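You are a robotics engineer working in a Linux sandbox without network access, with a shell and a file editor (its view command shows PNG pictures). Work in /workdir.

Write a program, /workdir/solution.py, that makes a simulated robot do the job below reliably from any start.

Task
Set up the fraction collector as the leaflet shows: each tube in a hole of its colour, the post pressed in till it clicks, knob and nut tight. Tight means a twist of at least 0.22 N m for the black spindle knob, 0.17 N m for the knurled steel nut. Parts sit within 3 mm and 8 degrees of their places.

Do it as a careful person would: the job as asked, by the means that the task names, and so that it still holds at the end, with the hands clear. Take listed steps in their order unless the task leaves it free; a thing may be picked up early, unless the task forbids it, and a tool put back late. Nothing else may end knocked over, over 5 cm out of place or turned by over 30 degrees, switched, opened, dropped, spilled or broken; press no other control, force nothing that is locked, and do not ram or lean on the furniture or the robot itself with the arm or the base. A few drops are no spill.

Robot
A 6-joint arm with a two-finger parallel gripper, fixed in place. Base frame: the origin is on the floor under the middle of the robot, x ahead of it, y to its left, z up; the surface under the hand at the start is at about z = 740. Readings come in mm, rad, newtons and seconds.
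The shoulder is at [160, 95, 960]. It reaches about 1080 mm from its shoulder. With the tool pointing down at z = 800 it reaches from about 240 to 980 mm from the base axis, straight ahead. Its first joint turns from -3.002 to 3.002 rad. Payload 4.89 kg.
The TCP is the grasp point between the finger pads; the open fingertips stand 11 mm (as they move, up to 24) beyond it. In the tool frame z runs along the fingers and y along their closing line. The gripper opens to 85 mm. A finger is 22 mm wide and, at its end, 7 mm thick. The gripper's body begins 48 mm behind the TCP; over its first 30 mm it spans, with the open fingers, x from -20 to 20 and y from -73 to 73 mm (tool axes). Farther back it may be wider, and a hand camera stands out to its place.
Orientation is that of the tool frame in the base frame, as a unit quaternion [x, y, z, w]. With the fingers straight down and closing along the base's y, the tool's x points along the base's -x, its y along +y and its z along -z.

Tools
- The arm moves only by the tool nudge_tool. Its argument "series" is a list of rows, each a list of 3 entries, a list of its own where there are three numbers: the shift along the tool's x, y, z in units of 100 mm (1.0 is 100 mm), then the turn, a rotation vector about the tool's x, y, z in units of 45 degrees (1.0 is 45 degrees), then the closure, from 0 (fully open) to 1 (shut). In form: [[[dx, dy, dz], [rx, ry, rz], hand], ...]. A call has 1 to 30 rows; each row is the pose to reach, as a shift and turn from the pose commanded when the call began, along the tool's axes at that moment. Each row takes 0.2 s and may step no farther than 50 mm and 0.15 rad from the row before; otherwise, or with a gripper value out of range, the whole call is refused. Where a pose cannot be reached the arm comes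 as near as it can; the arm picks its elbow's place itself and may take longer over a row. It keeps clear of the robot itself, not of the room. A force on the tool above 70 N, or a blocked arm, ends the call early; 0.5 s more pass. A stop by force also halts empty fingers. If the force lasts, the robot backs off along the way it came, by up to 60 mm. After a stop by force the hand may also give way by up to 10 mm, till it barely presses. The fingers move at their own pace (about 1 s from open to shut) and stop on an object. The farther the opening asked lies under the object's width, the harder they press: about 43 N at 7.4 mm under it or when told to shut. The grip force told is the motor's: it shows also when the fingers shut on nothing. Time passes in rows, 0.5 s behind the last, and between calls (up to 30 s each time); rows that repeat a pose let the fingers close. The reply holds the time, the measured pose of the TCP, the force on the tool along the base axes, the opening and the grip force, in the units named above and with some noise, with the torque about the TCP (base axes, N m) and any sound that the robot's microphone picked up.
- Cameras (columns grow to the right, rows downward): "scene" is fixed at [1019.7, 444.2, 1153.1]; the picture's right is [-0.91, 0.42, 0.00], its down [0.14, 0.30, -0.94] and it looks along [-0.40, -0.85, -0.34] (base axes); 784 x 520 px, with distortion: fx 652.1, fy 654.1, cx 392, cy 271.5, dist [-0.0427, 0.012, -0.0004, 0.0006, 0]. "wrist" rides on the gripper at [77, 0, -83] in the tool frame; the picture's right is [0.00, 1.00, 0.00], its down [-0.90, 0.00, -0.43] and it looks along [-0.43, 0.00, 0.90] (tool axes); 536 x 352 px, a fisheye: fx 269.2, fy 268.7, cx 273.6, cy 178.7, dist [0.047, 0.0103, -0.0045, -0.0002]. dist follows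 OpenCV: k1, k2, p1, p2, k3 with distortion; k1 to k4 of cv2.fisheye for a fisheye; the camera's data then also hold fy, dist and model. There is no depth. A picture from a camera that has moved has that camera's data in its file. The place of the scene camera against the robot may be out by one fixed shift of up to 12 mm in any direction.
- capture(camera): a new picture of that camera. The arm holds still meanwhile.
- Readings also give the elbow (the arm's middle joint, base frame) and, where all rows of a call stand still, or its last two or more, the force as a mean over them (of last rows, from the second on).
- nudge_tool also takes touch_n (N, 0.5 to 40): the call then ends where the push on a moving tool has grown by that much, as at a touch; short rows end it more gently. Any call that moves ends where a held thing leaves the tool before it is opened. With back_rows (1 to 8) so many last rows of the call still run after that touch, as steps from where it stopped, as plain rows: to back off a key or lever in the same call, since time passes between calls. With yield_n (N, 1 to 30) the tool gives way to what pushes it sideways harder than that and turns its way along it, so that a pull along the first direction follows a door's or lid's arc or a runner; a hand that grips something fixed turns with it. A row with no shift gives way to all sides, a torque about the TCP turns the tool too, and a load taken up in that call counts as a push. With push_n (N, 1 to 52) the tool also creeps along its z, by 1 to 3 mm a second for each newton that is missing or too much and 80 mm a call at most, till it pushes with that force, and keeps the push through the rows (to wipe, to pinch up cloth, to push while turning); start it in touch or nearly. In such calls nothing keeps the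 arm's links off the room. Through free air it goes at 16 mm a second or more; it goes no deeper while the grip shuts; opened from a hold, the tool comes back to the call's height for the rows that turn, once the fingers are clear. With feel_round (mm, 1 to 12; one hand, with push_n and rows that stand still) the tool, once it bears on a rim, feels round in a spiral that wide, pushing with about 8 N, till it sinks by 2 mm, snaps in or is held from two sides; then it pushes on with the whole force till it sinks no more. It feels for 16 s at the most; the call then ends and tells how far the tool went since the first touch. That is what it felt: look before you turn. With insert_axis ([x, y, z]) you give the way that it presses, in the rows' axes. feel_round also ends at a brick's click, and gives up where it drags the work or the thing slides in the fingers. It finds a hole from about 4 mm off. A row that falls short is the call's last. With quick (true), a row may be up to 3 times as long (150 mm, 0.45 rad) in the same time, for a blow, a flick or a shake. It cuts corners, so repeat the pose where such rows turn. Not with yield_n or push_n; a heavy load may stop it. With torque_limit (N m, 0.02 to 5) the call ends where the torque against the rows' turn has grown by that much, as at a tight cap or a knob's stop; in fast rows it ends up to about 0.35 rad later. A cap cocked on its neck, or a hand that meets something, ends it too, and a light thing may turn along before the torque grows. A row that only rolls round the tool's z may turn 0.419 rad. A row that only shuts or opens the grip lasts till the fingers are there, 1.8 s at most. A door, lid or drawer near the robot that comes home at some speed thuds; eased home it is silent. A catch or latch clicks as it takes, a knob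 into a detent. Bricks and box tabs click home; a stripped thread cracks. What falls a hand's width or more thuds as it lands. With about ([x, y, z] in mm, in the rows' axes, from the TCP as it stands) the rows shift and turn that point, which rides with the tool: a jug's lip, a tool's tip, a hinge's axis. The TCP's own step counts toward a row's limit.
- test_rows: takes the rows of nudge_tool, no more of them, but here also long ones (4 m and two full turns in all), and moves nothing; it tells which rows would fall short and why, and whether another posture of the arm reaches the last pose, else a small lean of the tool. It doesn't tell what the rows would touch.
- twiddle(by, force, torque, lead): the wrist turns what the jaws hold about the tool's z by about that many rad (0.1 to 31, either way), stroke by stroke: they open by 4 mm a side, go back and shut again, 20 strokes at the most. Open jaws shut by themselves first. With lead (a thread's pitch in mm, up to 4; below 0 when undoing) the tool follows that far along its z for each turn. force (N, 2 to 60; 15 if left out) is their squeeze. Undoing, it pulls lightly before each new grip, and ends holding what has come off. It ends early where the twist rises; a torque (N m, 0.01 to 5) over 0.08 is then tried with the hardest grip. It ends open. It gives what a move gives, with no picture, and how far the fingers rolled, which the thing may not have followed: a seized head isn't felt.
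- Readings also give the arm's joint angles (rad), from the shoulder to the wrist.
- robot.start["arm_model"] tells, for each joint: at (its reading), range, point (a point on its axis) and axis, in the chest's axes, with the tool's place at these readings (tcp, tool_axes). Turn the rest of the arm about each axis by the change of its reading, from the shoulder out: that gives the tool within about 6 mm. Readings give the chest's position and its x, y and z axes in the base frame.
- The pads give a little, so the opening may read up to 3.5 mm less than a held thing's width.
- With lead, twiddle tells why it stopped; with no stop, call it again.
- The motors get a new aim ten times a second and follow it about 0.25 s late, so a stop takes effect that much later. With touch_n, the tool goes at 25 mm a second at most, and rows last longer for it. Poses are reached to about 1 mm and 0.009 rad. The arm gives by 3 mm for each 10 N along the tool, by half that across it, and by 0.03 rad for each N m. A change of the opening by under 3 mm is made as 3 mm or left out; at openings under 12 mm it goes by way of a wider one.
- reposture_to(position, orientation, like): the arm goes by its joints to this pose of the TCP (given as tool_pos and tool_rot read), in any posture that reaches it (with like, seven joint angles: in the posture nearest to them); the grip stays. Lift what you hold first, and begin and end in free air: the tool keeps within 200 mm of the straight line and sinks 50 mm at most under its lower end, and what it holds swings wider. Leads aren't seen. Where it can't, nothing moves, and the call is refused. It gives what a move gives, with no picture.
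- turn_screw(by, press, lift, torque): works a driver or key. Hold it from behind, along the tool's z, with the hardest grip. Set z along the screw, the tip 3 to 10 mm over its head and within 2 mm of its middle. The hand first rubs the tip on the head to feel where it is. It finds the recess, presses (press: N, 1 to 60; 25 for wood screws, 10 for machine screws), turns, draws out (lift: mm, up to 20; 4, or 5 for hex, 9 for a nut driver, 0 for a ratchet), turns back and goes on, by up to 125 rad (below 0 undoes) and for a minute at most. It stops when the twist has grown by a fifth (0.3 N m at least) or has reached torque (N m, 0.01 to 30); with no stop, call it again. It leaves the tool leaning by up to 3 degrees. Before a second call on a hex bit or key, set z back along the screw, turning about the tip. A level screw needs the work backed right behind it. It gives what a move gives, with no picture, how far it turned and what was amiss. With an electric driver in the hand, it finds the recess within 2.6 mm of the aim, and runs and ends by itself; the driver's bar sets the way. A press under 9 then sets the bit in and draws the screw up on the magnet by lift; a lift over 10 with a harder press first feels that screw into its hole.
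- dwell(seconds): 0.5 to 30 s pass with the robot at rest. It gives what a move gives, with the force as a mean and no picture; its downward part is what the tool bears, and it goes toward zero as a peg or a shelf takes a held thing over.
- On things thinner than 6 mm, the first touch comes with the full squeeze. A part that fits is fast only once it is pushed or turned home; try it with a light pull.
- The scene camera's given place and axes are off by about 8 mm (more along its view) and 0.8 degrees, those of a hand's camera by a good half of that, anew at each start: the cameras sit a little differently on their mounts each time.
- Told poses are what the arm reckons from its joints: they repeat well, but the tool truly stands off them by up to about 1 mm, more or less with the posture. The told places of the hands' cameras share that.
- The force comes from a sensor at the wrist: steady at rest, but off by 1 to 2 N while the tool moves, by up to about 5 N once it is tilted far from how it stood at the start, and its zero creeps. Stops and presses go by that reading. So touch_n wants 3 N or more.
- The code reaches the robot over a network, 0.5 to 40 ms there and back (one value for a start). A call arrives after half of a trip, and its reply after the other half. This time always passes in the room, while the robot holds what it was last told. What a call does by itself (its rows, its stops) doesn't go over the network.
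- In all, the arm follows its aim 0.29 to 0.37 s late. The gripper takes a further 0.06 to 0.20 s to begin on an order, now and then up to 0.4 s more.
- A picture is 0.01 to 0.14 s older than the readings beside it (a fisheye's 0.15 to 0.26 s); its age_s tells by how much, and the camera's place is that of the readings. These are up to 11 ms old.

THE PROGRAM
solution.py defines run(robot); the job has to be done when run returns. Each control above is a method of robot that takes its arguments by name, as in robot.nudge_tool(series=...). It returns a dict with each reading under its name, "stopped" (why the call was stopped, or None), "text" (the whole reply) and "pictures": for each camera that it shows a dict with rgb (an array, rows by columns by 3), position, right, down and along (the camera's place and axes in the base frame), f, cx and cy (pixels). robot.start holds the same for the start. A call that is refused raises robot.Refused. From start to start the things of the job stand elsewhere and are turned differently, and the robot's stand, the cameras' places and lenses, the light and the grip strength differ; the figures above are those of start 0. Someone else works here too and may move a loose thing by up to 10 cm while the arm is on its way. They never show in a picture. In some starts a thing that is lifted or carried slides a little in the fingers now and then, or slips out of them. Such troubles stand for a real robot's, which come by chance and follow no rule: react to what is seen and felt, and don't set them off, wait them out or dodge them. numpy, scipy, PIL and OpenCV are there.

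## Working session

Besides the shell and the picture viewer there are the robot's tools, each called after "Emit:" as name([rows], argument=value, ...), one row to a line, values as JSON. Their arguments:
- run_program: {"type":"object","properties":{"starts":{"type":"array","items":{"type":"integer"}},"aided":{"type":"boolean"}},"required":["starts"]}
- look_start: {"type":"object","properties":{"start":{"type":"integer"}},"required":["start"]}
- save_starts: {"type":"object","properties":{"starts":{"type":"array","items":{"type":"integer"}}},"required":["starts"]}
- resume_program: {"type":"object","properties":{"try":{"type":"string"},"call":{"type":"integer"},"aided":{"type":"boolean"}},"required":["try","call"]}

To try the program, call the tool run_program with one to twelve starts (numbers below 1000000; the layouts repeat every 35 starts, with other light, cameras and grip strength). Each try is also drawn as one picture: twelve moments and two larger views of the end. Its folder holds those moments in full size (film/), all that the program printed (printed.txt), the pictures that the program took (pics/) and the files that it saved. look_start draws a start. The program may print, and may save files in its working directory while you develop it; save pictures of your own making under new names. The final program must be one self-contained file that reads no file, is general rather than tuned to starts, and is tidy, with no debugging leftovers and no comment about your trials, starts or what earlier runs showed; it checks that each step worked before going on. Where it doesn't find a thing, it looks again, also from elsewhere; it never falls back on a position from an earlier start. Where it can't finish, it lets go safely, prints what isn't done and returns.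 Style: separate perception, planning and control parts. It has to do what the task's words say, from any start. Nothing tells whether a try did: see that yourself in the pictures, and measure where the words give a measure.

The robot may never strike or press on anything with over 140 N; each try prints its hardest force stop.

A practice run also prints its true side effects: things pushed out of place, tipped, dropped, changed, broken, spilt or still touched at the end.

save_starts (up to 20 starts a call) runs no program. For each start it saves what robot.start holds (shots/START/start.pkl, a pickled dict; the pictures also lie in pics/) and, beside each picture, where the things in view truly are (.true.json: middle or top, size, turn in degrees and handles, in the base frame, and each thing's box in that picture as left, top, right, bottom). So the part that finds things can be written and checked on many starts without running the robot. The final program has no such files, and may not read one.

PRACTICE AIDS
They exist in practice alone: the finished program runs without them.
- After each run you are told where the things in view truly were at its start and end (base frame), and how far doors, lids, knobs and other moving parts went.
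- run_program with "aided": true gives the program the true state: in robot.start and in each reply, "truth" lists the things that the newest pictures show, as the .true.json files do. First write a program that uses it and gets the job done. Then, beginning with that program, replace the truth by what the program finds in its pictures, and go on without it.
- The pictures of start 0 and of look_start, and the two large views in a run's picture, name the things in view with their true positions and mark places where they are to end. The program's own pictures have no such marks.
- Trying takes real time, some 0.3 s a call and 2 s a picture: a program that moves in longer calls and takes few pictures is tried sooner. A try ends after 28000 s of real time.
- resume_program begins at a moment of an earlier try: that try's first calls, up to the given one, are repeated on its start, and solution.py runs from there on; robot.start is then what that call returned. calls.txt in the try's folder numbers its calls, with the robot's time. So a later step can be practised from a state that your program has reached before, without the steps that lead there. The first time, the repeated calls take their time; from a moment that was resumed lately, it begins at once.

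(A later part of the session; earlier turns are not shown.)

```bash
open(p,'w').write(s)
EOF
cat > src/5_planning.py <<'EOF'
# ======================================================================================
# Planning
# ======================================================================================

EOF
cat /tmp/kin.py >> src/5_planning.py; cat >> src/5_planning.py <<'EOF'

    def coordinates(self, tool):
        """Reach, bearing, height, heading and tilt. The heading follows the last joint."""
        solution = self.solve(tool, margin=-0.1)
        reach, bearing = self.polar(tool[:3, 3])
        guess = solution[0][0] - solution[0][5] if solution else bearing
        return np.array([reach, bearing, tool[2, 3], guess + wrap(heading_of(tool) - guess), tilt_of(tool)])

    def within_reach(self, reach, bearing, z, heading, tilt):
        """The pose with these coordinates, drawn in as far as the arm needs."""
        for shorter in np.arange(0, 300, 8):
            tool = tool_pose(self.point(reach - shorter, bearing, z), heading, tilt)
            if self.solve(tool, margin=0.0):
                return tool
        return tool_pose(self.point(reach, bearing, z), heading, tilt)


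class Obstacles:
    """The table and points on all that the arm must keep off."""

    AMPLE = 40.0

    def __init__(self, points, table, kinematics):
        self.tree, self.table, self.kinematics = cKDTree(points), table, kinematics

    def gap(self, body, table=True):
        near = self.tree.data[self.tree.query_ball_point(body.middle, body.radius + 20)]
        gap = body.distance(near).min() if len(near) else self.AMPLE
        return min(gap, self.AMPLE, body.skin[:, 2].min() - self.table + 2.5 if table else np.inf)

    def slack(self, tool, opening, load=None):
        """The room that the hand, the arm and the load have at this pose."""
        solution = self.kinematics.solve(tool)
        if solution is None:
            return -np.inf
        fingers, housing = hand_bodies(tool, opening)
        slack = min(self.gap(fingers), self.gap(housing) - 8, self.tree.query(solution[1])[0].min() - 70)
        return min(slack, self.gap(load)) if load else slack


# A goal is a pose for a part, and how far above that pose the part may first touch something.
Goal = namedtuple("Goal", "pose entry")
# A grasp ends either at the goal or, with a lean, at rest on the table.
Grasp = namedtuple("Grasp", "tool opening lean slack")


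def upright_tilt(hold):
    """The hand's tilt at which a part that is held like this stands upright."""
    return np.arctan2(-hold[0, 2], -hold[2, 2])


def posed_over(goal, hold, heading, tilt):
    """The hand's pose at which the held part's origin is at the goal's."""
    tool = tool_pose((0, 0, 0), heading, tilt)
    return shifted(tool, goal[:3, 3] - (tool @ hold)[:3, 3])


class Planner:
    TILTS = rad((0, 12, -12, 20, 28, -24, 36, -34, 44, 52))
    LEAST_TILT, MOST_TILT = rad(-38), rad(58)
    TRANSIT = 150.0
    ENOUGH = 4.0

    def __init__(self, kinematics, scene):
        self.kinematics, self.scene = kinematics, scene
        self.fixtures = np.array([[1e4, 0, 0]])

    def obstacles(self, without=None):
        points = [body.skin for body in self.scene.bodies if body is not without]
        return Obstacles(np.vstack(points + [self.fixtures]), self.scene.table, self.kinematics)

    def headings(self, point, step=15):
        """Headings all round, beginning with those that point away from the robot."""
        turns = sorted(np.arange(-180 + step, 181, step), key=abs)
        return self.kinematics.polar(point)[1] + rad(turns)

    def route(self, start, goal, opening, hold=None, load=None):
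        """Poses that lead up, across and down to the goal, as low as is safe."""
        kinematics, obstacles = self.kinematics, self.obstacles()
        first, last = kinematics.coordinates(start), kinematics.coordinates(goal)
        lowest = max(first[2], last[2])
        if np.linalg.norm(start[:2, 3] - goal[:2, 3]) > 90:
            hanging = start[2, 3] - load.skin[:, 2].min() if load else 0
            lowest = max(lowest, self.scene.table + self.TRANSIT + max(hanging, 30))
        routes = []
        for height in lowest + np.array([0, 30, 60, 100, 150, 200]):
            corners = [first, np.r_[first[:2], height, first[3:]], np.r_[last[:2], height, last[3:]], last]
            poses = []
            for a, b in zip(corners, corners[1:]):
                count = int(np.max(np.abs(b - a) * (1, max(a[0], b[0]), 1, 300, 300)) / 36 + 0.98)
                poses += [kinematics.within_reach(*c) for c in np.linspace(a, b, count + 1)[1:]]
            worst = np.inf
            for pose in poses[:-1]:
                aside = min(np.linalg.norm(pose[:2, 3] - end[:2, 3])
                            + 100 * abs(wrap(heading_of(pose) - heading_of(end))) for end in (start, goal))
                if aside > 3:
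                    room = obstacles.slack(pose, opening, load and load.at(pose @ hold))
                    worst = min(worst, room - min(20, aside / 3))
            routes.append((worst, poses[:-1] + [goal]))
            if worst >= 0:
                break
        return best_of(routes)[1]

    def viewpoint(self, body, view, near, opening, earlier=(), hold=None, load=None, distance=185):
        """A pose close to another that shows the body from a side that the earlier eyes lack."""
        obstacles, others = self.obstacles(), nearby(body, self.scene.bodies)
        camera = carry(inverse(view.tool), view.eye)
        sides = [unit(body.spot - eye) for eye in earlier]
        aims = [unit(np.array(aim)) for aim in ((-0.42, 0, 1), (-0.2, 0, 1), (0.05, 0, 1), (-0.1, 0.8, 1), (-0.1, -0.8, 1))]
        options = []
        for heading in self.headings(body.spot, 20):
            for tilt in rad((0, 18, 34, -16)):
                axes = tool_pose((0, 0, 0), heading, tilt)
                for rank, aim in enumerate(aims):
                    ray = carry(axes, aim)
                    apart = min([np.arccos(np.clip(ray @ side, -1, 1)) for side in sides] + [rad(42)])
                    slant = abs(np.arccos(-ray[2]) - rad(33))
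                    for farther in (0, 45, 110):
                        tool = shifted(axes, body.spot - (distance + farther) * ray - carry(axes, camera))
                        cost = (0.35 * abs(wrap(heading - heading_of(near))) + 0.5 * abs(tilt - tilt_of(near))
                                + 0.06 * rank + farther / 150 - 3 * apart + 0.8 * slant)
                        options.append((cost, tool))
        alone = len(view.imagined_from(near, opening).outline(body, [])[0])
        fallback = []
        for _, tool in sorted(options, key=lambda item: item[0]):
            if self.kinematics.solve(tool, margin=0.25) is None:
                continue
            carried = load and load.at(tool @ hold)
            imagined = view.imagined_from(tool, opening)
            blockers = others + ([carried] if load else [])
            share = len(imagined.outline(body, blockers)[0]) / max(alone, len(imagined.outline(body, others)[0]), 1)
            if share > 0.25 and obstacles.slack(tool, opening, carried) > 18:
                fallback.append((share, tool))
                if share > 0.75 or len(fallback) > 25:
                    break
        return best_of(fallback)[1]

    def placing(self, part, hold, goal, obstacles, opening):
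        """The hand's pose that brings the held part to its goal, and the slack there."""
        tilt = upright_tilt(hold)
        if part.period:
            first = yaw_of(goal.pose) - yaw_of(tool_pose((0, 0, 0), 0, tilt) @ hold)
            headings = first + rad(np.arange(0, 360, part.period))
        else:
            headings = self.headings(goal.pose[:3, 3])
        options = []
        for heading in headings:
            tool = posed_over(goal.pose, hold, heading, tilt)
            slack = min(obstacles.slack(shifted(tool, z * UP), opening) for z in (0, goal.entry + 35))
            away = abs(wrap(heading - self.kinematics.polar(tool[:3, 3])[1]))
            options.append((min(slack, 7) - 0.4 * away, tool, slack))
        return max(options, key=lambda item: item[0])[1:]

    def grips(self, body):
        """Ways to put the hand round a body, each with a cost."""
        part, grip = body.part, carry(body.pose, body.part.grip)
        if not is_level(body.pose):
            headings = np.arctan2(body.pose[1, 2], body.pose[0, 2]) + np.array([0, np.pi])
        elif part.period:
            headings = yaw_of(body.pose) + rad(np.arange(0, 360, min(part.period, 180)))
        else:
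            headings = self.headings(grip)
        if part is DISC:
            headings = self.headings(grip)
        bearing = self.kinematics.polar(grip)[1]
        for tilt in self.TILTS:
            for heading in headings:
                axes = tool_pose((0, 0, 0), heading, tilt)
                for rank, depth in enumerate(part.depths):
                    tool = shifted(axes, grip - (fingertip(part.width) - depth) * axes[:3, 2])
                    yield 4 * abs(tilt) + 0.4 * abs(wrap(heading - bearing)) + 0.8 * rank, tool

    def endings(self, part, hold, far):
        """What a grasp can end in: None for the goal, or a lean at rest on the table; with a cost."""
        tilt = upright_tilt(hold)
        if abs(tilt) < (rad(1.5) if part in (KNOB, NUT) else rad(46)):
            yield 4 * abs(tilt), None
        if self.LEAST_TILT <= tilt <= self.MOST_TILT and (far or abs(tilt) > rad(5)):
            yield 8 + 3 * abs(tilt - rad(12)), 0.0
        for lean in rad([lean for lean, _ in part.rare_rests if 60 < lean < 100][:1]):
            for way in (-1, 1):
                resting_tilt = wrap(tilt - way * lean)
                if abs(tilt) > rad(115) and self.LEAST_TILT <= resting_tilt <= self.MOST_TILT:
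                    yield 20 + 3 * abs(resting_tilt - rad(12)), way * lean

    def grasp(self, body, goal):
        """The best way to take the body on its way to the goal."""
        part, obstacles, own = body.part, self.obstacles(without=body), body.skin
        far = self.kinematics.polar(body.origin)[0] > 780
        options = [(cost + extra, tool, lean) for cost, tool in self.grips(body)
                   if all(self.kinematics.solve(shifted(tool, z * UP)) for z in (0, 55))
                   for extra, lean in self.endings(part, inverse(tool) @ body.pose, far)]
        at_goal, rated = {}, []
        for cost, tool, lean in sorted(options, key=lambda item: item[0]):
            if rated and best_of(rated)[0] > -cost:
                break
            hold = inverse(tool) @ body.pose
            for extra, opening in ((0, part.width + 13), (1, part.width + 8)):
                slack = min(obstacles.slack(shifted(tool, z * UP), opening) for z in (0, 25, 55))
                slack = min(slack, 3 * hand_bodies(tool, opening)[0].distance(own).min() + 1)
                if lean is None and slack > -5:
                    key = tuple(np.round(10 * hold[:3] if part.period else 10 * hold[:3, 2:]).ravel())
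                    if key not in at_goal:
                        at_goal[key] = self.placing(part, hold, goal, obstacles, part.width + 7)[1]
                    slack = min(slack, at_goal[key] + 2)
                lack = max(0, 8 - slack) * 0.4 + max(0, self.ENOUGH - slack) * 4
                rated.append((-cost - extra - lack, Grasp(tool, opening, lean, slack)))
        grasp = best_of(rated)[1]
        if grasp is None or grasp.slack < -4:
            raise Trouble(f"there is no room to take the {part.name}")
        return grasp

    def setting_down(self, load, hold, lean):
        """The hand's pose that rests the load on a free part of the table at this lean."""
        obstacles, tilt = self.obstacles(), wrap(upright_tilt(hold) - lean)
        for room in (75, 55, 40):
            places = self.scene.map.free_places(self.scene.bodies, room + max(0, load.radius - 40))
            reach = np.linalg.norm(places[:, :2] - self.kinematics.shoulder[:2], axis=1)
            cost = np.linalg.norm(places - load.middle, axis=1) + 5 * np.maximum(np.abs(reach - 580) - 130, 0)
            for place in places[np.argsort(cost)][:1500:40]:
                for heading in self.headings(place, 30):
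                    axes = tool_pose((0, 0, 0), heading, tilt)
                    body = load.at(axes @ hold)
                    foot = np.r_[body.middle[:2], body.skin[:, 2].min()]
                    tool = shifted(axes, place + self.scene.table * UP - foot)
                    if min(obstacles.slack(shifted(tool, z * UP), load.part.width + 12) for z in (0, 60)) > 3:
                        return tool
        raise Trouble(f"there is no room to set the {load.part.name} down")


EOF
cat > src/6_control.py <<'EOF'
# ======================================================================================
# Control
# ======================================================================================

class Arm:
    """Moves the hand, and knows what it holds."""

    STEP, TURN, WIDEST = 45.0, 0.14, 85.0

    def __init__(self, robot):
        self.robot, self.reading = robot, robot.start
        self.opening = self.WIDEST
        self.part, self.hold = None, None

    @property
    def tool(self):
        return frame(self.reading["tool_pos"], Rotation.from_quat(self.reading["tool_rot"]).as_rotvec())

    @property
    def load(self):
        return self.part and Body(self.part.shape, self.tool @ self.hold, self.part)

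    @property
    def force(self):
        return np.array(self.reading["ft_force"], float)

    def send(self, moves, **options):
        """Runs one call. Each move is a pose relative to the hand's present one."""
        closure = float(np.clip(1 - self.opening / self.WIDEST, 0, 1))
        rows = [[(move[:3, 3] / 100).tolist(),
                 (Rotation.from_matrix(move[:3, :3]).as_rotvec() / rad(45)).tolist(), closure] for move in moves]
        self.reading = self.robot.nudge_tool(series=rows, **options)
        return not self.reading["stopped"]

    def follow(self, poses, step=STEP, **options):
        """Goes through the poses. Tells whether it got to the end without a stop."""
        path, last = [], self.tool
        for pose in poses:
            move = inverse(last) @ pose
            shift, turn = move[:3, 3], Rotation.from_matrix(move[:3, :3]).as_rotvec()
            count = int(max(np.linalg.norm(shift) / step, np.linalg.norm(turn) / self.TURN)) + 1
            path += [last @ frame(shift * k / count, turn * k / count) for k in range(1, count + 1)]
            last = pose
        path += [last] * 2
        while path:
            batch, path = (path, []) if len(path) <= 22 else (path[:19], path[19:])
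            moves = [inverse(self.tool) @ pose for pose in batch]
            if np.linalg.norm(moves[0][:3, 3]) > 49.5 or Rotation.from_matrix(moves[0][:3, :3]).magnitude() > 0.149:
                return self.follow(batch[:1] + path[-1:], step, **options) if False else False
            if not self.send(moves, **options):
                return False
        return True

    def rise(self, height, **options):
        return self.follow([shifted(self.tool, height * UP)], step=20, **options)

    def touch_down(self, pose, force):
        """Goes toward the pose until something pushes back. Tells whether it did."""
        return not self.follow([pose], step=4, touch_n=force)

    def set_opening(self, opening):
        self.opening = float(np.clip(opening, 0, self.WIDEST))
        self.send([np.eye(4)] * 2)

    def holds(self, part):
        return part.width - 4.5 < self.reading["grip_width"] < part.width + 3 and self.reading["grip_force"] > 4

    def release(self, margin=7):
        part, self.part = self.part, None
        self.set_opening(part.width + margin)

    def press(self, force, farthest):
        """Presses down step by step, giving way sideways, until it clicks or the force is reached."""
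        self.send([np.eye(4)] * 3)
        rest, start = self.force, self.tool[2, 3]
        for _ in range(40):
            push = self.force - rest
            if push[2] > force or start - self.tool[2, 3] > farthest:
                break
            aside = np.clip(push / 8, -1, 1) * (1, 1, 0) if np.hypot(*push[:2]) > 3 else 0
            move = frame((aside - 2 * UP) @ self.tool[:3, :3])
            self.send([move] * 3)
            if "snap" in self.reading["text"] or "click" in self.reading["text"]:
                return True
        return False

    def feel_in(self, force, radius=3.5):
        """Feels for the opening that the load rests on the rim of."""
        down = -self.tool[2, :3]
        self.send([np.eye(4)] * 5, push_n=force, feel_round=radius, insert_axis=down.tolist())

    def screw(self, lead, torque):
        """Turns what is between the jaws until it is tight. Tells whether the twist rose."""
        for _ in range(5):
            self.reading = self.robot.twiddle(by=25, force=25, torque=torque, lead=lead)
            self.opening = self.reading["grip_width"]
            if self.reading["stopped"] or "stopped:" in self.reading["text"]:
                break
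        return "rose" in self.reading["text"]

    def twist(self, torque):
        """Twists what the jaws hold up to a torque. Returns the twist that it bore."""
        self.send([np.eye(4)] * 3)
        rest, most = self.reading["wrist_torque"][2], 0.0
        for _ in range(12):
            self.send([frame(turn=(0, 0, 0.012))] * 3)
            most = max(most, self.reading["wrist_torque"][2] - rest)
            if most > torque:
                break
        return most


EOF
cat > src/7_job.py <<'EOF'
# ======================================================================================
# The job
# ======================================================================================

# A step brings a part to a pose that is given in the frame of a site, which is measured first.
Step = namedtuple("Step", "part site offset entry thread", defaults=(None,))
Thread = namedtuple("Thread", "lead torque least start")

STEPS = [
    Step(TURNTABLE, SPINDLE, frame((0, 0, 56)), 69),
    Step(DISC, SPINDLE, frame((0, 0, 92)), 33),
    Step(KNOB, DISC, frame((0, 0, 20)), 13, Thread(1.25, 0.30, 0.26, 7)),
    *(Step(TUBES[colour], DISC, frame((*hole, -32)), 39) for colour, hole in HOLES),
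    Step(POST, POST_SOCKET, frame((*SOCKET, 50)), 25),
    Step(ARM, POST, frame((0, 0, 94)), 23),
    Step(NUT, ARM, frame((0, 0, 12)), 11, Thread(1.0, 0.24, 0.21, 6)),
    Step(COUNTER, ARM, frame((-ARM_SPAN, 0, 1)), 12),
    Step(CUP, COUNTER, frame((0, 0, 7)), 19),
]


class Job:
    TRIES = 5

    def __init__(self, robot):
        self.robot, self.arm, self.scene = robot, Arm(robot), Scene()
        self.kinematics = Kinematics(robot.start)
        self.planner = Planner(self.kinematics, self.scene)
        self.view = View(robot.start["pictures"]["wrist"], self.arm.tool, self.arm.opening, self.scene.camera)
        self.left = list(STEPS)

    # ---- going and looking

    def go(self, goal, opening=None):
        arm = self.arm
        arm.opening = opening or arm.opening
        for _ in range(3):
            if arm.follow(self.planner.route(arm.tool, goal, arm.opening, arm.hold, arm.load)):
                if np.linalg.norm(arm.tool[:3, 3] - goal[:3, 3]) < 3:
                    return
            else:
                self.check_load()
                arm.rise(30)
        raise Trouble("the arm did not get where it should")

    def look(self, pose=None, opening=None):
        if pose is not None:
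            self.go(pose, opening)
        picture = self.robot.capture(camera="wrist")["pictures"]["wrist"]
        self.view = View(picture, self.arm.tool, self.arm.reading["grip_width"], self.scene.camera)
        return self.view

    def look_at(self, body, near, earlier=(), opening=None, distance=185):
        """A list with a view of the body from a new side, if there is room for one."""
        arm = self.arm
        pose = self.planner.viewpoint(body, self.view, near, opening or arm.opening, earlier,
                                      arm.hold, arm.load, distance)
        return [] if pose is None else [self.look(pose, opening)]

    def look_round(self, body, count, distance):
        views = []
        for _ in range(count):
            views += self.look_at(body, self.arm.tool, [view.eye for view in views], distance=distance)
        return views

    def overview(self, reach, bearing, turns):
        """Views from high above, each some degrees to the side and with the hand turned by some."""
        return [self.look(self.kinematics.within_reach(reach, bearing + rad(aside), self.scene.table + 330,
                                                       bearing + rad(aside + turn), 0), Arm.WIDEST)
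                for aside, turn in turns]

    def eye_at(self, tool):
        return carry(tool @ inverse(self.view.tool), self.view.eye)

    # ---- finding things

    def survey(self):
        scene, fixed = self.scene, self.robot.start["pictures"]["scene"]
        centre = fixed["position"] + fixed["along"] * (scene.table + 100 - fixed["position"][2]) / fixed["along"][2]
        bearing, views = self.kinematics.polar(centre)[1], []
        for turns in ([(-30, 0), (-9, 0), (12, 0), (33, 0)], [(55, -20), (20, 40), (-20, -40)]):
            views += self.overview(430, bearing, turns)
            scene.camera.cast = np.median([view.colour_cast() for view in views], axis=0)
            if scene.replace(None, scene.search(DRIVE, views, centre, 560)):
                break
        else:
            raise Trouble("the drive was not found")
        reach, bearing = self.kinematics.polar(scene.the(DRIVE).middle)
        views += self.overview(min(reach + 110, 780), bearing,
                               [(33, -70), (24, 10), (11, -110), (0, 0), (-19, -25), (-11, 110)])
        drive = scene.the(DRIVE)
        disc = scene.search(DISC, views, drive.middle, 600)
        if disc is None:
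            views += self.overview(560, bearing, [(-22, -60), (0, 160), (30, 60)])
            disc = scene.search(DISC, views, drive.middle, 750)
        if disc is None:
            raise Trouble("the tube disc was not found")
        scene.replace(None, calibrate(scene.camera, disc, scene.table, views, [drive], (5, 4, 3, 2, 1.5)))
        scene.replace(drive, scene.confirm(drive, showing(drive, views, [])[5::-1], span=12)[1])
        scene.replace(None, scene.find_leaflet(views[-6:], bearing)[1])
        scene.map = TableMap(drive.middle, views, scene.table)
        for part in LOOSE_PARTS:
            scene.replace(None, scene.search(part, views, self.workplace(), 560))
        self.chart()
        self.calibrate_closely(views)

    def workplace(self):
        return carry(self.scene.the(LEAFLET).pose, (0, -170, 0))

    def chart(self):
        for body in self.scene.bodies:
            self.scene.map.explain(body)
        self.planner.fixtures = self.scene.map.obstacles(self.scene.the(LEAFLET))

    def calibrate_closely(self, survey):
        """Learns the camera's mount from close views of the disc, and refits what was found."""
        scene = self.scene
        views = self.look_round(scene.the(DISC), 5, 175)
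        disc = self.recognise(scene.the(DISC), views[-2:])
        others = nearby(disc, scene.bodies)
        views = [view for view in views if merit(disc, [view], others, blur=2.0)[0] > 0.15]
        disc = scene.replace(disc, calibrate(scene.camera, disc, scene.table, views, others, (4, 3, 2, 1.5, 1.5)))
        scene.table = disc.origin[2]
        for body in scene.loose() + [scene.the(DRIVE)]:
            others = nearby(body, scene.bodies)
            if body is not disc:
                scene.replace(body, scene.settle(body, showing(body, survey, others)[:6], others))

    def seek(self, part, former=None):
        """Looks for a part, first round where it was and then all over the table."""
        scene, views = self.scene, []
        reach, bearing = self.kinematics.polar(self.workplace())
        rounds = [(430, bearing, [(-25, 0), (0, 0), (25, 0)]),
                  (min(reach + 110, 780), bearing, [(30, -60), (15, 20), (0, -110), (-19, -25), (-8, 110)]),
                  (560, bearing, [(-22, -70), (0, 160), (25, 120), (40, 30)])]
        if former:
            views = self.look_round(former, 3, 300)
            found = views and scene.search(part, views, former.middle, 170, former)
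            if found:
                return found
        for span, where in zip((560, 560, 750), rounds):
            views += self.overview(*where)
            found = scene.search(part, views, self.workplace(), span, former)
            if found:
                return found
        raise Trouble(f"the {part.name} was not found")

    def recognise(self, body, views):
        """Updates a loose body from close views, or looks for it if they do not show it."""
        scene, part = self.scene, body.part
        poses = [body.pose]
        if (180, 0) in part.rests and is_level(body.pose):
            poses.append(turned(body.pose, (0, np.pi, 0), body.middle))
        best, found = best_of(scene.confirm(body.at(pose), views, body) for pose in poses)
        if best < scene.GOOD:
            other = scene.search(part, views[-1:], body.middle, 130, body)
            if other and scene.confirm(other, views[-1:], body)[0] > max(best + 0.08, scene.GOOD):
                found = other
            elif best < scene.FAIR:
                found = self.seek(part, body)
        return scene.replace(body, found)

    # ---- taking

    def goal(self, step):
        """Where the step's part belongs, by what is known of its site."""
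        site = self.site(step)
        yaw = yaw_of(self.scene.the(DRIVE).pose)
        return Goal(standing(*(site.pose @ step.offset)[:3, 3], yaw), step.entry)

    def site(self, step):
        if step.site in (SPINDLE, POST_SOCKET):
            return Body(step.site.shape, self.scene.the(DRIVE).pose, step.site)
        return self.scene.the(step.site)

    def choose(self, part, goal):
        """A loose body of this part that can be taken, if possible with room to spare."""
        bodies = [body for body in self.scene.loose() if body.part is part]
        if not bodies:
            bodies = [self.scene.replace(None, self.seek(part))]
        return max(bodies, key=lambda body: self.kinematics.polar(body.origin)[0])

    def hover(self, body, grasp):
        tips = hand_bodies(grasp.tool, grasp.opening)[0].skin[:, 2].min()
        return shifted(grasp.tool, np.clip(body.skin[:, 2].max() + 16 - tips, 30, 70) * UP)

    def take(self, body, goal):
        """Looks closely at the body, grips it and lifts it. Returns the grasp."""
        arm, scene, part = self.arm, self.scene, body.part
        for _ in range(4):
            grasp = self.planner.grasp(body, goal)
            hover = self.hover(body, grasp)
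            views = self.look_at(body, hover, [self.eye_at(hover)], grasp.opening)
            views.append(self.look(hover, grasp.opening))
            before, body = body, self.recognise(body, views)
            move = body.pose @ inverse(before.pose)
            if (self.view is views[-1] and np.linalg.norm(body.spot - before.spot) < 6
                    and Rotation.from_matrix(move[:3, :3]).magnitude() < rad(12)):
                break
        else:
            raise Trouble(f"the {part.name} was not seen twice in one place")
        tool = move @ grasp.tool
        tool = tool_pose(tool[:3, 3], heading_of(tool), tilt_of(grasp.tool))
        arm.follow([shifted(tool, (hover[2, 3] - tool[2, 3]) * UP)])
        if arm.touch_down(tool, 5):
            raise Trouble(f"the fingers met something on their way to the {part.name}")
        arm.set_opening(part.width - part.squeeze)
        if not arm.holds(part):
            arm.set_opening(grasp.opening)
            raise Trouble(f"the fingers did not close on the {part.name}")
        arm.part, arm.hold = part, inverse(arm.tool) @ body.pose
        arm.hold = shifted(arm.hold, (0, -carry(arm.hold, part.grip)[1], 0))
        scene.replace(body, None)
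        arm.rise(50)
        self.check_load()
        return grasp

    def check_load(self):
        """Notes it if the load has left the fingers."""
        arm = self.arm
        if arm.part and not arm.holds(arm.part):
            self.lose_load()

    def lose_load(self):
        load = self.arm.load
        self.arm.part = None
        self.scene.replace(None, load.at(standing(*load.origin[:2], self.scene.table)))
        raise Trouble(f"the {load.part.name} slipped out of the fingers")

    def see_load(self, view):
        """Measures how the load sits in the fingers."""
        self.check_load()
        best, load = self.scene.held(self.arm.load, view)
        if best > 0.25:
            self.arm.hold = inverse(view.tool) @ load.pose

    # ---- placing

    def set_down(self, lean):
        """Rests the load on the table, to take it again in a better way."""
        arm = self.arm
        self.go(shifted(self.planner.setting_down(arm.load, arm.hold, lean), 45 * UP))
        self.see_load(self.look())
        tool = self.planner.setting_down(arm.load, arm.hold, lean)
        self.go(shifted(tool, 20 * UP))
        arm.touch_down(shifted(tool, -4 * UP), 3.5)
        self.scene.replace(None, arm.load)
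        arm.release(12)
        arm.rise(60)

    def see_site(self, step, views):
        """Measures the step's site. Tells whether it was where it should be."""
        scene, site = self.scene, self.site(step)
        load = self.arm.load
        others = [body for body in nearby(site, scene.bodies) if body.part is not DRIVE or site in scene.bodies]
        shown = [(view, others + [load.at(view.tool @ self.arm.hold)]) for view in views]
        raise NotImplementedError

EOF
```

```text
(no output)
```

```bash
cd /workdir; ls; wc -l src/*
```

```text
cam.py
dv.py
geo.py
lay.py
lib0.py
lib1.py
mount0.npy
old
pics
runs
shots
solution.py
src
start0
t1.py
t2.py
t3.py
t4.py
t5.py
t6.py
tools.py
v3.py
  267 src/1_geometry.py
  151 src/2_parts.py
  266 src/3_vision.py
  220 src/4_scene.py
  279 src/5_planning.py
  112 src/6_control.py
  258 src/7_job.py
 1553 total
```

```bash
cd /workdir; cat src/1_geometry.py src/2_parts.py
```

```text
"""Sets up the fraction collector with the wrist camera and the wrist's force sensor.

Parts: geometry (shapes), perception, planning, control, and the job itself.
Lengths are in mm, angles in rad, forces in N. Poses are 4 x 4 matrices in the base frame.
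"""
import copy
from collections import namedtuple
from functools import cached_property, lru_cache

import cv2
import numpy as np
from scipy import ndimage
from scipy.spatial import ConvexHull, cKDTree
from scipy.spatial.transform import Rotation

rad = np.radians
UP = np.array([0.0, 0.0, 1.0])
NOMINAL_TABLE = 740.0


class Trouble(Exception):
    """A step did not work."""


# ======================================================================================
# Geometry
# ======================================================================================

def frame(origin=(0, 0, 0), turn=(0, 0, 0)):
    pose = np.eye(4)
    pose[:3, :3] = Rotation.from_rotvec(turn).as_matrix()
    pose[:3, 3] = origin
    return pose


def standing(x, y, z, yaw=0.0):
    return frame((x, y, z), (0, 0, yaw))


def carry(pose, points):
    return np.asarray(points, float) @ pose[:3, :3].T + pose[:3, 3]


def inverse(pose):
    return np.linalg.inv(pose)


def shifted(pose, shift):
    return frame(shift) @ pose


def turned(pose, turn, about):
    return frame(about, turn) @ frame(-np.asarray(about)) @ pose


def unit(vectors):
    return vectors / (np.linalg.norm(vectors, axis=-1, keepdims=True) + 1e-12)


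def wrap(angle):
    return (angle + np.pi) % (2 * np.pi) - np.pi


def yaw_of(pose):
    return np.arctan2(pose[1, 0], pose[0, 0])


def lean_of(pose):
    return np.arccos(np.clip(pose[2, 2], -1, 1))


def level(angle):
    """The level unit vector with this bearing."""
    return np.array([np.cos(angle), np.sin(angle), 0.0])


def circle(radius, at=(0, 0), count=12):
    angles = (np.arange(count) + 0.5) * 2 * np.pi / count
    return np.c_[np.cos(angles), np.sin(angles)] * radius + at


def rectangle(x, y):
    return np.array([(x[0], y[0]), (x[1], y[0]), (x[1], y[1]), (x[0], y[1])], float)


def at_height(outline, z):
    return np.c_[outline, np.full(len(outline), float(z))]


class Shape:
    """Convex pieces, with the edges that a camera sees and points on their skin.

    An edge point is a row of position, tangent and side radius. With a side radius it lies
    on an axis, and stands for the outline of a round wall that far to the side.
    """

    FACES = 14

    def __init__(self):
        self.planes = np.zeros((0, self.FACES, 4))
        self.edges = np.zeros((0, 7))
        self.skin = np.zeros((0, 3))
        self.normals = np.zeros((0, 3))
        self.paint = np.zeros(0, int)

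    def piece(self, lower, upper, paint=-1, spacing=5.0):
        """Adds the solid between two outlines that have the same number of corners."""
        corners = np.vstack([lower, upper])
        planes = np.unique(ConvexHull(corners).equations.round(5), axis=0)
        self.planes = np.concatenate([self.planes, np.resize(planes, (1, self.FACES, 4))])
        low, high = corners.min(0), corners.max(0)
        axes = [np.linspace(a, b, int((b - a) / spacing) + 2) for a, b in zip(low, high)]
        grid = np.stack(np.meshgrid(*axes), -1).reshape(-1, 3)
        heights = grid @ planes[:, :3].T + planes[:, 3]
        depth, face = heights.max(1), heights.argmax(1)
        near = (depth > -0.6 * spacing) & (depth < 0.4 * spacing)
        normals = planes[face[near], :3]
        return self.dab(corners, -1).dab(grid[near] - depth[near, None] * normals, paint, normals)

    def dab(self, points, paint, normals=UP):
        self.skin = np.vstack([self.skin, points])
        self.normals = np.vstack([self.normals, np.broadcast_to(normals, np.shape(points))])
        self.paint = np.r_[self.paint, np.full(len(points), paint)]
        return self

    def block(self, x, y, z, paint=-1, spacing=5.0):
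        outline = rectangle(x, y)
        return self.piece(at_height(outline, z[0]), at_height(outline, z[1]), paint, spacing)

    def drum(self, radius, z, paint=-1, at=(0, 0), walls=True):
        """Adds a cylinder, or with two radii a cone."""
        radii = np.broadcast_to(radius, 2)
        ends = [at_height(circle(r, at), height) for r, height in zip(radii, z)]
        self.piece(*ends, paint)
        if walls:
            count = int(np.clip((z[1] - z[0]) / 3.0, 2, 8))
            for share in (np.arange(count) + 1) / (count + 1):
                r, height = np.interp(share, (0, 1), radii), np.interp(share, (0, 1), z)
                self._add([(*at, height, 0, 0, 1, side * r) for side in (-1, 1)])
        return self

    def rim(self, radius, z, at=(0, 0), arc=(0, 2 * np.pi)):
        count = int(np.clip(radius * 1.8, 10, 40) * (arc[1] - arc[0]) / (2 * np.pi)) + 1
        for angle in arc[0] + (np.arange(count) + 0.5) / count * (arc[1] - arc[0]):
            point = level(angle) * radius + (*at, z)
            self._add([(*point, *level(angle + np.pi / 2), 0)])
        return self

    def line(self, start, end):
        start, end = np.array(start, float), np.array(end, float)
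        count = int(np.clip(np.linalg.norm(end - start) / 3.5, 3, 14))
        for share in (np.arange(count) + 1) / (count + 1):
            self._add([(*(start + share * (end - start)), *unit(end - start), 0)])
        return self

    def border(self, outline, z):
        corners = at_height(outline, z)
        for start, end in zip(corners, np.roll(corners, -1, 0)):
            self.line(start, end)
        return self

    def uprights(self, outline, z):
        for corner in outline:
            self.line((*corner, z[0]), (*corner, z[1]))
        return self

    def _add(self, rows):
        self.edges = np.vstack([self.edges, rows])


class Body:
    """A shape at a pose."""

    def __init__(self, shape, pose, part=None):
        self.shape, self.pose, self.part = shape, pose, part
        low, high = shape.skin.min(0), shape.skin.max(0)
        self.centre, self.radius = (low + high) / 2, np.linalg.norm(high - low) / 2

    @property
    def origin(self):
        return self.pose[:3, 3]

    @property
    def middle(self):
        return carry(self.pose, self.centre)

    @property
    def spot(self):
        return carry(self.pose, self.part.spot)

    @property
    def skin(self):
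        return carry(self.pose, self.shape.skin)

    def at(self, pose):
        return Body(self.shape, pose, self.part)

    def distance(self, points):
        """How far points lie outside the body (too little near its corners)."""
        local = carry(inverse(self.pose), points)
        planes = self.shape.planes
        heights = local @ planes[..., :3].reshape(-1, 3).T + planes[..., 3].ravel()
        return heights.reshape(len(local), len(planes), -1).max(2).min(1)

    def hides(self, eye, points, grow=-0.6):
        """Which points are hidden from the eye by the body, grown by so much."""
        hidden = np.zeros(len(points), bool)
        rays = points - eye
        share = np.clip(rays @ (self.middle - eye) / (rays * rays).sum(1), 0, 1)
        near = np.linalg.norm(eye + share[:, None] * rays - self.middle, axis=1) < self.radius + 3
        if near.any():
            planes = self.shape.planes
            start = planes[..., :3] @ carry(inverse(self.pose), eye) + planes[..., 3] - grow
            rate = rays[near] @ self.pose[:3, :3] @ planes[..., :3].reshape(-1, 3).T
            rate = rate.reshape(-1, *start.shape) + 1e-9
            crossing = -start / rate
            enters = np.where(rate < 0, crossing, 0).max(2)
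            leaves = np.where(rate > 0, crossing, 1).min(2)
            hidden[near] = (np.maximum(enters, 0) < np.minimum(leaves, 1)).any(1)
        return hidden


def fingertip(opening):
    """How far the fingertips stand beyond the TCP."""
    return np.sqrt(57.0 ** 2 - (opening / 2 - 5.2) ** 2) - 32.5


@lru_cache(None)
def fingers_shape(opening):
    shape, gap, tip = Shape(), opening / 2, fingertip(opening)
    for side in (-1, 1):
        for x, y, z in ((11, (gap, gap + 7.5), (tip - 38, tip)),
                        (11, (gap + 7, gap + 14), (tip - 45, tip - 7)),
                        (19, (gap + 1, gap + 34), (tip - 62, tip - 38)),
                        (19, (min(gap, 20), 68 + opening / 8), (-100, tip - 58))):
            shape.block((-x, x), np.sort(side * np.array(y)), z, spacing=30)
    return shape.block((-21, 21), (-45, 45), (-107, -48), spacing=30)


@lru_cache(None)
def housing_shape():
    shape = Shape()
    shape.block((-57, -20), (-19, 19), (-130, -88), spacing=30)
    shape.block((64, 104), (-22, 22), (-125, -84), spacing=30)
    shape.block((20, 80), (-12, 12), (-140, -100), spacing=30)
    shape.block((-38, 38), (-38, 38), (-190, -95), spacing=30)
    return shape.block((-50, 50), (-50, 50), (-300, -190), spacing=60)


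def hand_bodies(tool, opening):
    return [Body(fingers_shape(round(opening)), tool), Body(housing_shape(), tool)]


def tool_pose(position, heading, tilt=0.0):
    """The hand with a level closing line. Its camera looks along the heading, and a positive
    tilt swings the fingers that way."""
    return frame(position, (0, 0, heading)) @ frame(turn=(0, np.pi - tilt, 0))


def heading_of(tool):
    return np.arctan2(-tool[0, 1], tool[1, 1])


def tilt_of(tool):
    return np.arctan2(tool[:3, 2] @ level(heading_of(tool)), -tool[2, 2])


# ======================================================================================
# The parts. A part's frame has its origin in the middle of its underside, z up.
# ======================================================================================

PLAIN, BARE, RED, ORANGE, YELLOW, GREEN, BLUE, PURPLE, SLATE, UNSEEN = range(10)

SOCKET = np.array([100.0, 41.0])
ARM_SPAN = 59.2
HOLE_CIRCLE = 58.0
HOLES = [(colour, level(rad(angle))[:2] * HOLE_CIRCLE) for colour, angle in (
    (YELLOW, -90), (BLUE, -45), (BLUE, 0), (RED, 45), (RED, 90),
    (GREEN, 135), (GREEN, 180), (GREEN, 225))]


def square(side, at=(0, 0)):
    return rectangle((-side / 2, side / 2), (-side / 2, side / 2)) + at


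def add_square_bar(shape, side, z, paint=PLAIN, at=(0, 0), bevel=0.0):
    outline = square(side, at)
    shape.piece(at_height(outline, z[0]), at_height(outline, z[1]), paint)
    return shape.border(square(side - 2 * bevel, at), z[1]).uprights(square(side - bevel, at), z)


def add_spindle(shape):
    shape.drum(17.6, (49, 56), PLAIN, walls=False).rim(17.4, 56)
    shape.drum(7.0, (56, 110.5), PLAIN, walls=False).rim(7.7, 110.5, arc=rad((-35, 215)))
    return shape.drum(4.0, (110.5, 124), PLAIN).rim(3.0, 124)


def add_socket(shape):
    add_square_bar(shape, 28, (50, 74.5), at=SOCKET, bevel=0.7)
    return shape.border(square(16.3, SOCKET), 74.5)


def drive_shape():
    """The origin is under the spindle, and the front faces -y."""
    shape = Shape().block((-84, 126), (-91.5, 84.5), (0, 48.5), PLAIN, spacing=9)
    shape.border(rectangle((-82.5, 124.5), (-90.2, 83.2)), 49)
    return add_socket(add_spindle(shape))


def turntable_shape():
    shape = Shape().drum(76, (0, 4), PLAIN, walls=False).rim(76, 3.5)
    return shape.drum(15.5, (4, 36), PLAIN).rim(15.2, 36).rim(8.6, 36)


def disc_shape():
    shape = Shape().drum(76, (0, 5), walls=False).rim(76, 4.5)
    shape.drum(15.5, (5, 20), PLAIN).rim(15.2, 20).rim(8.6, 20, arc=rad((-45, 225)))
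    for colour, centre in HOLES:
        shape.rim(12.5, 5.8, centre).rim(16.5, 5.8, centre)
        shape.dab(at_height(circle(14.5, centre), 5.8), colour)
    return shape


def knob_shape():
    shape = Shape().drum(13, (0, 8), PLAIN, walls=False).rim(12.6, 0).rim(4.4, 0)
    return shape.drum(17.5, (8, 22), PLAIN).rim(17.0, 22).rim(17.3, 8).rim(4.4, 22)


def nut_shape():
    shape = Shape().drum(7.5, (0, 8), PLAIN, walls=False).rim(7.2, 0).rim(3.5, 0)
    return shape.drum(12.3, (8, 18), PLAIN).rim(11.9, 18).rim(12.1, 8).rim(3.5, 18)


def tube_shape(colour):
    shape = Shape().drum(11, (0, 54))
    return shape.drum(12, (54, 71.6), colour).rim(12, 71.6).rim(8.9, 71.6).rim(12, 54)


def post_shape():
    shape = add_square_bar(Shape(), 14, (0, 94), bevel=0.4)
    add_square_bar(shape, 9.6, (94, 105), bevel=0.3)
    return shape.drum(3, (105, 116), PLAIN).rim(2.1, 116)


def arm_shape():
    """The origin is under the square hole, and the round hole lies toward -x."""
    far = (-ARM_SPAN, 0)
    ends = np.vstack([circle(12)[[9, 10, 11, 0, 1, 2]], circle(14, far)[3:9]])
    shape = Shape().piece(at_height(ends, 0), at_height(ends, 12), ORANGE)
    for z in (0, 12):
        shape.rim(11.4, z, arc=rad((-88, 88))).rim(13.3, z, far, arc=rad((88, 272)))
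        for side in (-1, 1):
            shape.line((0, side * 11.4, z), (-ARM_SPAN, side * 13.3, z))
        shape.border(square(10.8), z).rim(9.25, z, far)
    return shape


def counter_shape():
    shape = Shape().drum(8, (0, 11), PLAIN).rim(7.3, 0).rim(4.6, 0)
    return shape.drum(14, (11, 25), PURPLE).rim(13.5, 25).rim(13.5, 11).rim(4.6, 25)


def cup_shape():
    shape = Shape().drum(3.8, (0, 18), PLAIN).drum(7, (18, 22), PLAIN, walls=False)
    shape.drum((7, 19), (22, 40), PLAIN)
    return shape.drum(19, (40, 51), PLAIN).rim(19.1, 51).rim(17.7, 51)


def leaflet_shape():
    """The origin is at the middle of its foot, and it leans back toward +y."""
    def face(x, up):
        return np.array([x, up * np.sin(rad(30)), up * np.cos(rad(30))])

    lower = [face(-210, 0), face(210, 0), (210, 200, 0), (-210, 200, 0)]
    upper = [face(-210, 309), face(210, 309), face(210, 309) + (0, 45, 0), face(-210, 309) + (0, 45, 0)]
    shape = Shape().piece(lower, upper, PLAIN, spacing=14)
    for x, up in (((-210, 210), (7, 309)), ((113, 192), (18, 86))):
        corners = [face(*corner) for corner in rectangle(x, up)]
        for start, end in zip(corners, corners[1:] + corners[:1]):
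            shape.line(start, end)
    return shape


# A part is first sought as a patch of some colours and radius round a spot of it. It has usual
# and rare rests, each a lean in degrees and a height over the table. It looks the same again
# after a turn by its period (0: any turn). The fingers take it at the grip point, where it has
# that width, with their tips at one of the depths beyond that point, and squeeze it by so much.
Part = namedtuple("Part", "name shape colours spot patch rests rare_rests period grip width depths squeeze",
                  defaults=([(0, 0)], [], 360, None, None, None, None))
EITHER_WAY, ON_ITS_SIDE = [(0, 0), (180, 0)], [(90, 0)]

DRIVE = Part("drive", drive_shape(), [PLAIN], (21, -3.5, 49), 90)
SPINDLE = Part("spindle", add_spindle(Shape()), [PLAIN], (0, 0, 105), 8)
POST_SOCKET = Part("socket", add_socket(Shape()), [PLAIN], (*SOCKET, 74), 14)
LEAFLET = Part("leaflet", leaflet_shape(), [PLAIN], (0, 0, 0), 0)
TURNTABLE = Part("turntable", turntable_shape(), [PLAIN], (0, 0, 4), 68, period=0,
                 grip=(0, 0, 27), width=31, depths=(11, 7), squeeze=12)
DISC = Part("tube disc", disc_shape(), [RED, YELLOW, GREEN, BLUE], (0, 0, 6), 76,
            grip=(0, 0, 14), width=31, depths=(6, 3), squeeze=12)
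KNOB = Part("knob", knob_shape(), [PLAIN], (0, 0, 15), 14, EITHER_WAY, ON_ITS_SIDE, 0,
            grip=(0, 0, 15), width=35, depths=(8, 4), squeeze=8)
NUT = Part("nut", nut_shape(), [PLAIN], (0, 0, 13), 10, EITHER_WAY, ON_ITS_SIDE, 0,
           grip=(0, 0, 13), width=24.2, depths=(6, 3, 0), squeeze=8)
POST = Part("post", post_shape(), [PLAIN], (0, 0, 96), 7, [(0, 4)], ON_ITS_SIDE, 90,
            grip=(0, 0, 80), width=14, depths=(16, 8, 2, -1), squeeze=14)
ARM = Part("drip arm", arm_shape(), [ORANGE], (-30.6, 0, 8), 40,
           grip=(-14, 0, 7), width=25, depths=(4, 1), squeeze=8)
COUNTER = Part("drop counter", counter_shape(), [PURPLE], (0, 0, 18), 11, EITHER_WAY, ON_ITS_SIDE, 0,
               grip=(0, 0, 18), width=28, depths=(4.5, 1.5, -1), squeeze=8)
CUP = Part("drip cup", cup_shape(), [PLAIN], (0, 0, 45), 15, [(0, 0)], [(180, 0), (71, 0)], 0,
           grip=(0, 0, 45), width=38, depths=(9, 5), squeeze=7)
TUBES = {colour: Part(f"{name} tube", tube_shape(colour), [colour], (0, 0, 63), 10, [(0, 1)],
                      [(lean, 0) for lean in (90, 48, 25, 70, 110, 180)], 0,
                      grip=(0, 0, 60), width=21.8, depths=(12, 7, 3), squeeze=7)
         for colour, name in ((YELLOW, "yellow"), (BLUE, "blue"), (RED, "red"), (GREEN, "green"))}
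LOOSE_PARTS = [TURNTABLE, ARM, COUNTER, *(TUBES[colour] for colour, _ in HOLES), KNOB, CUP, NUT, POST]
```

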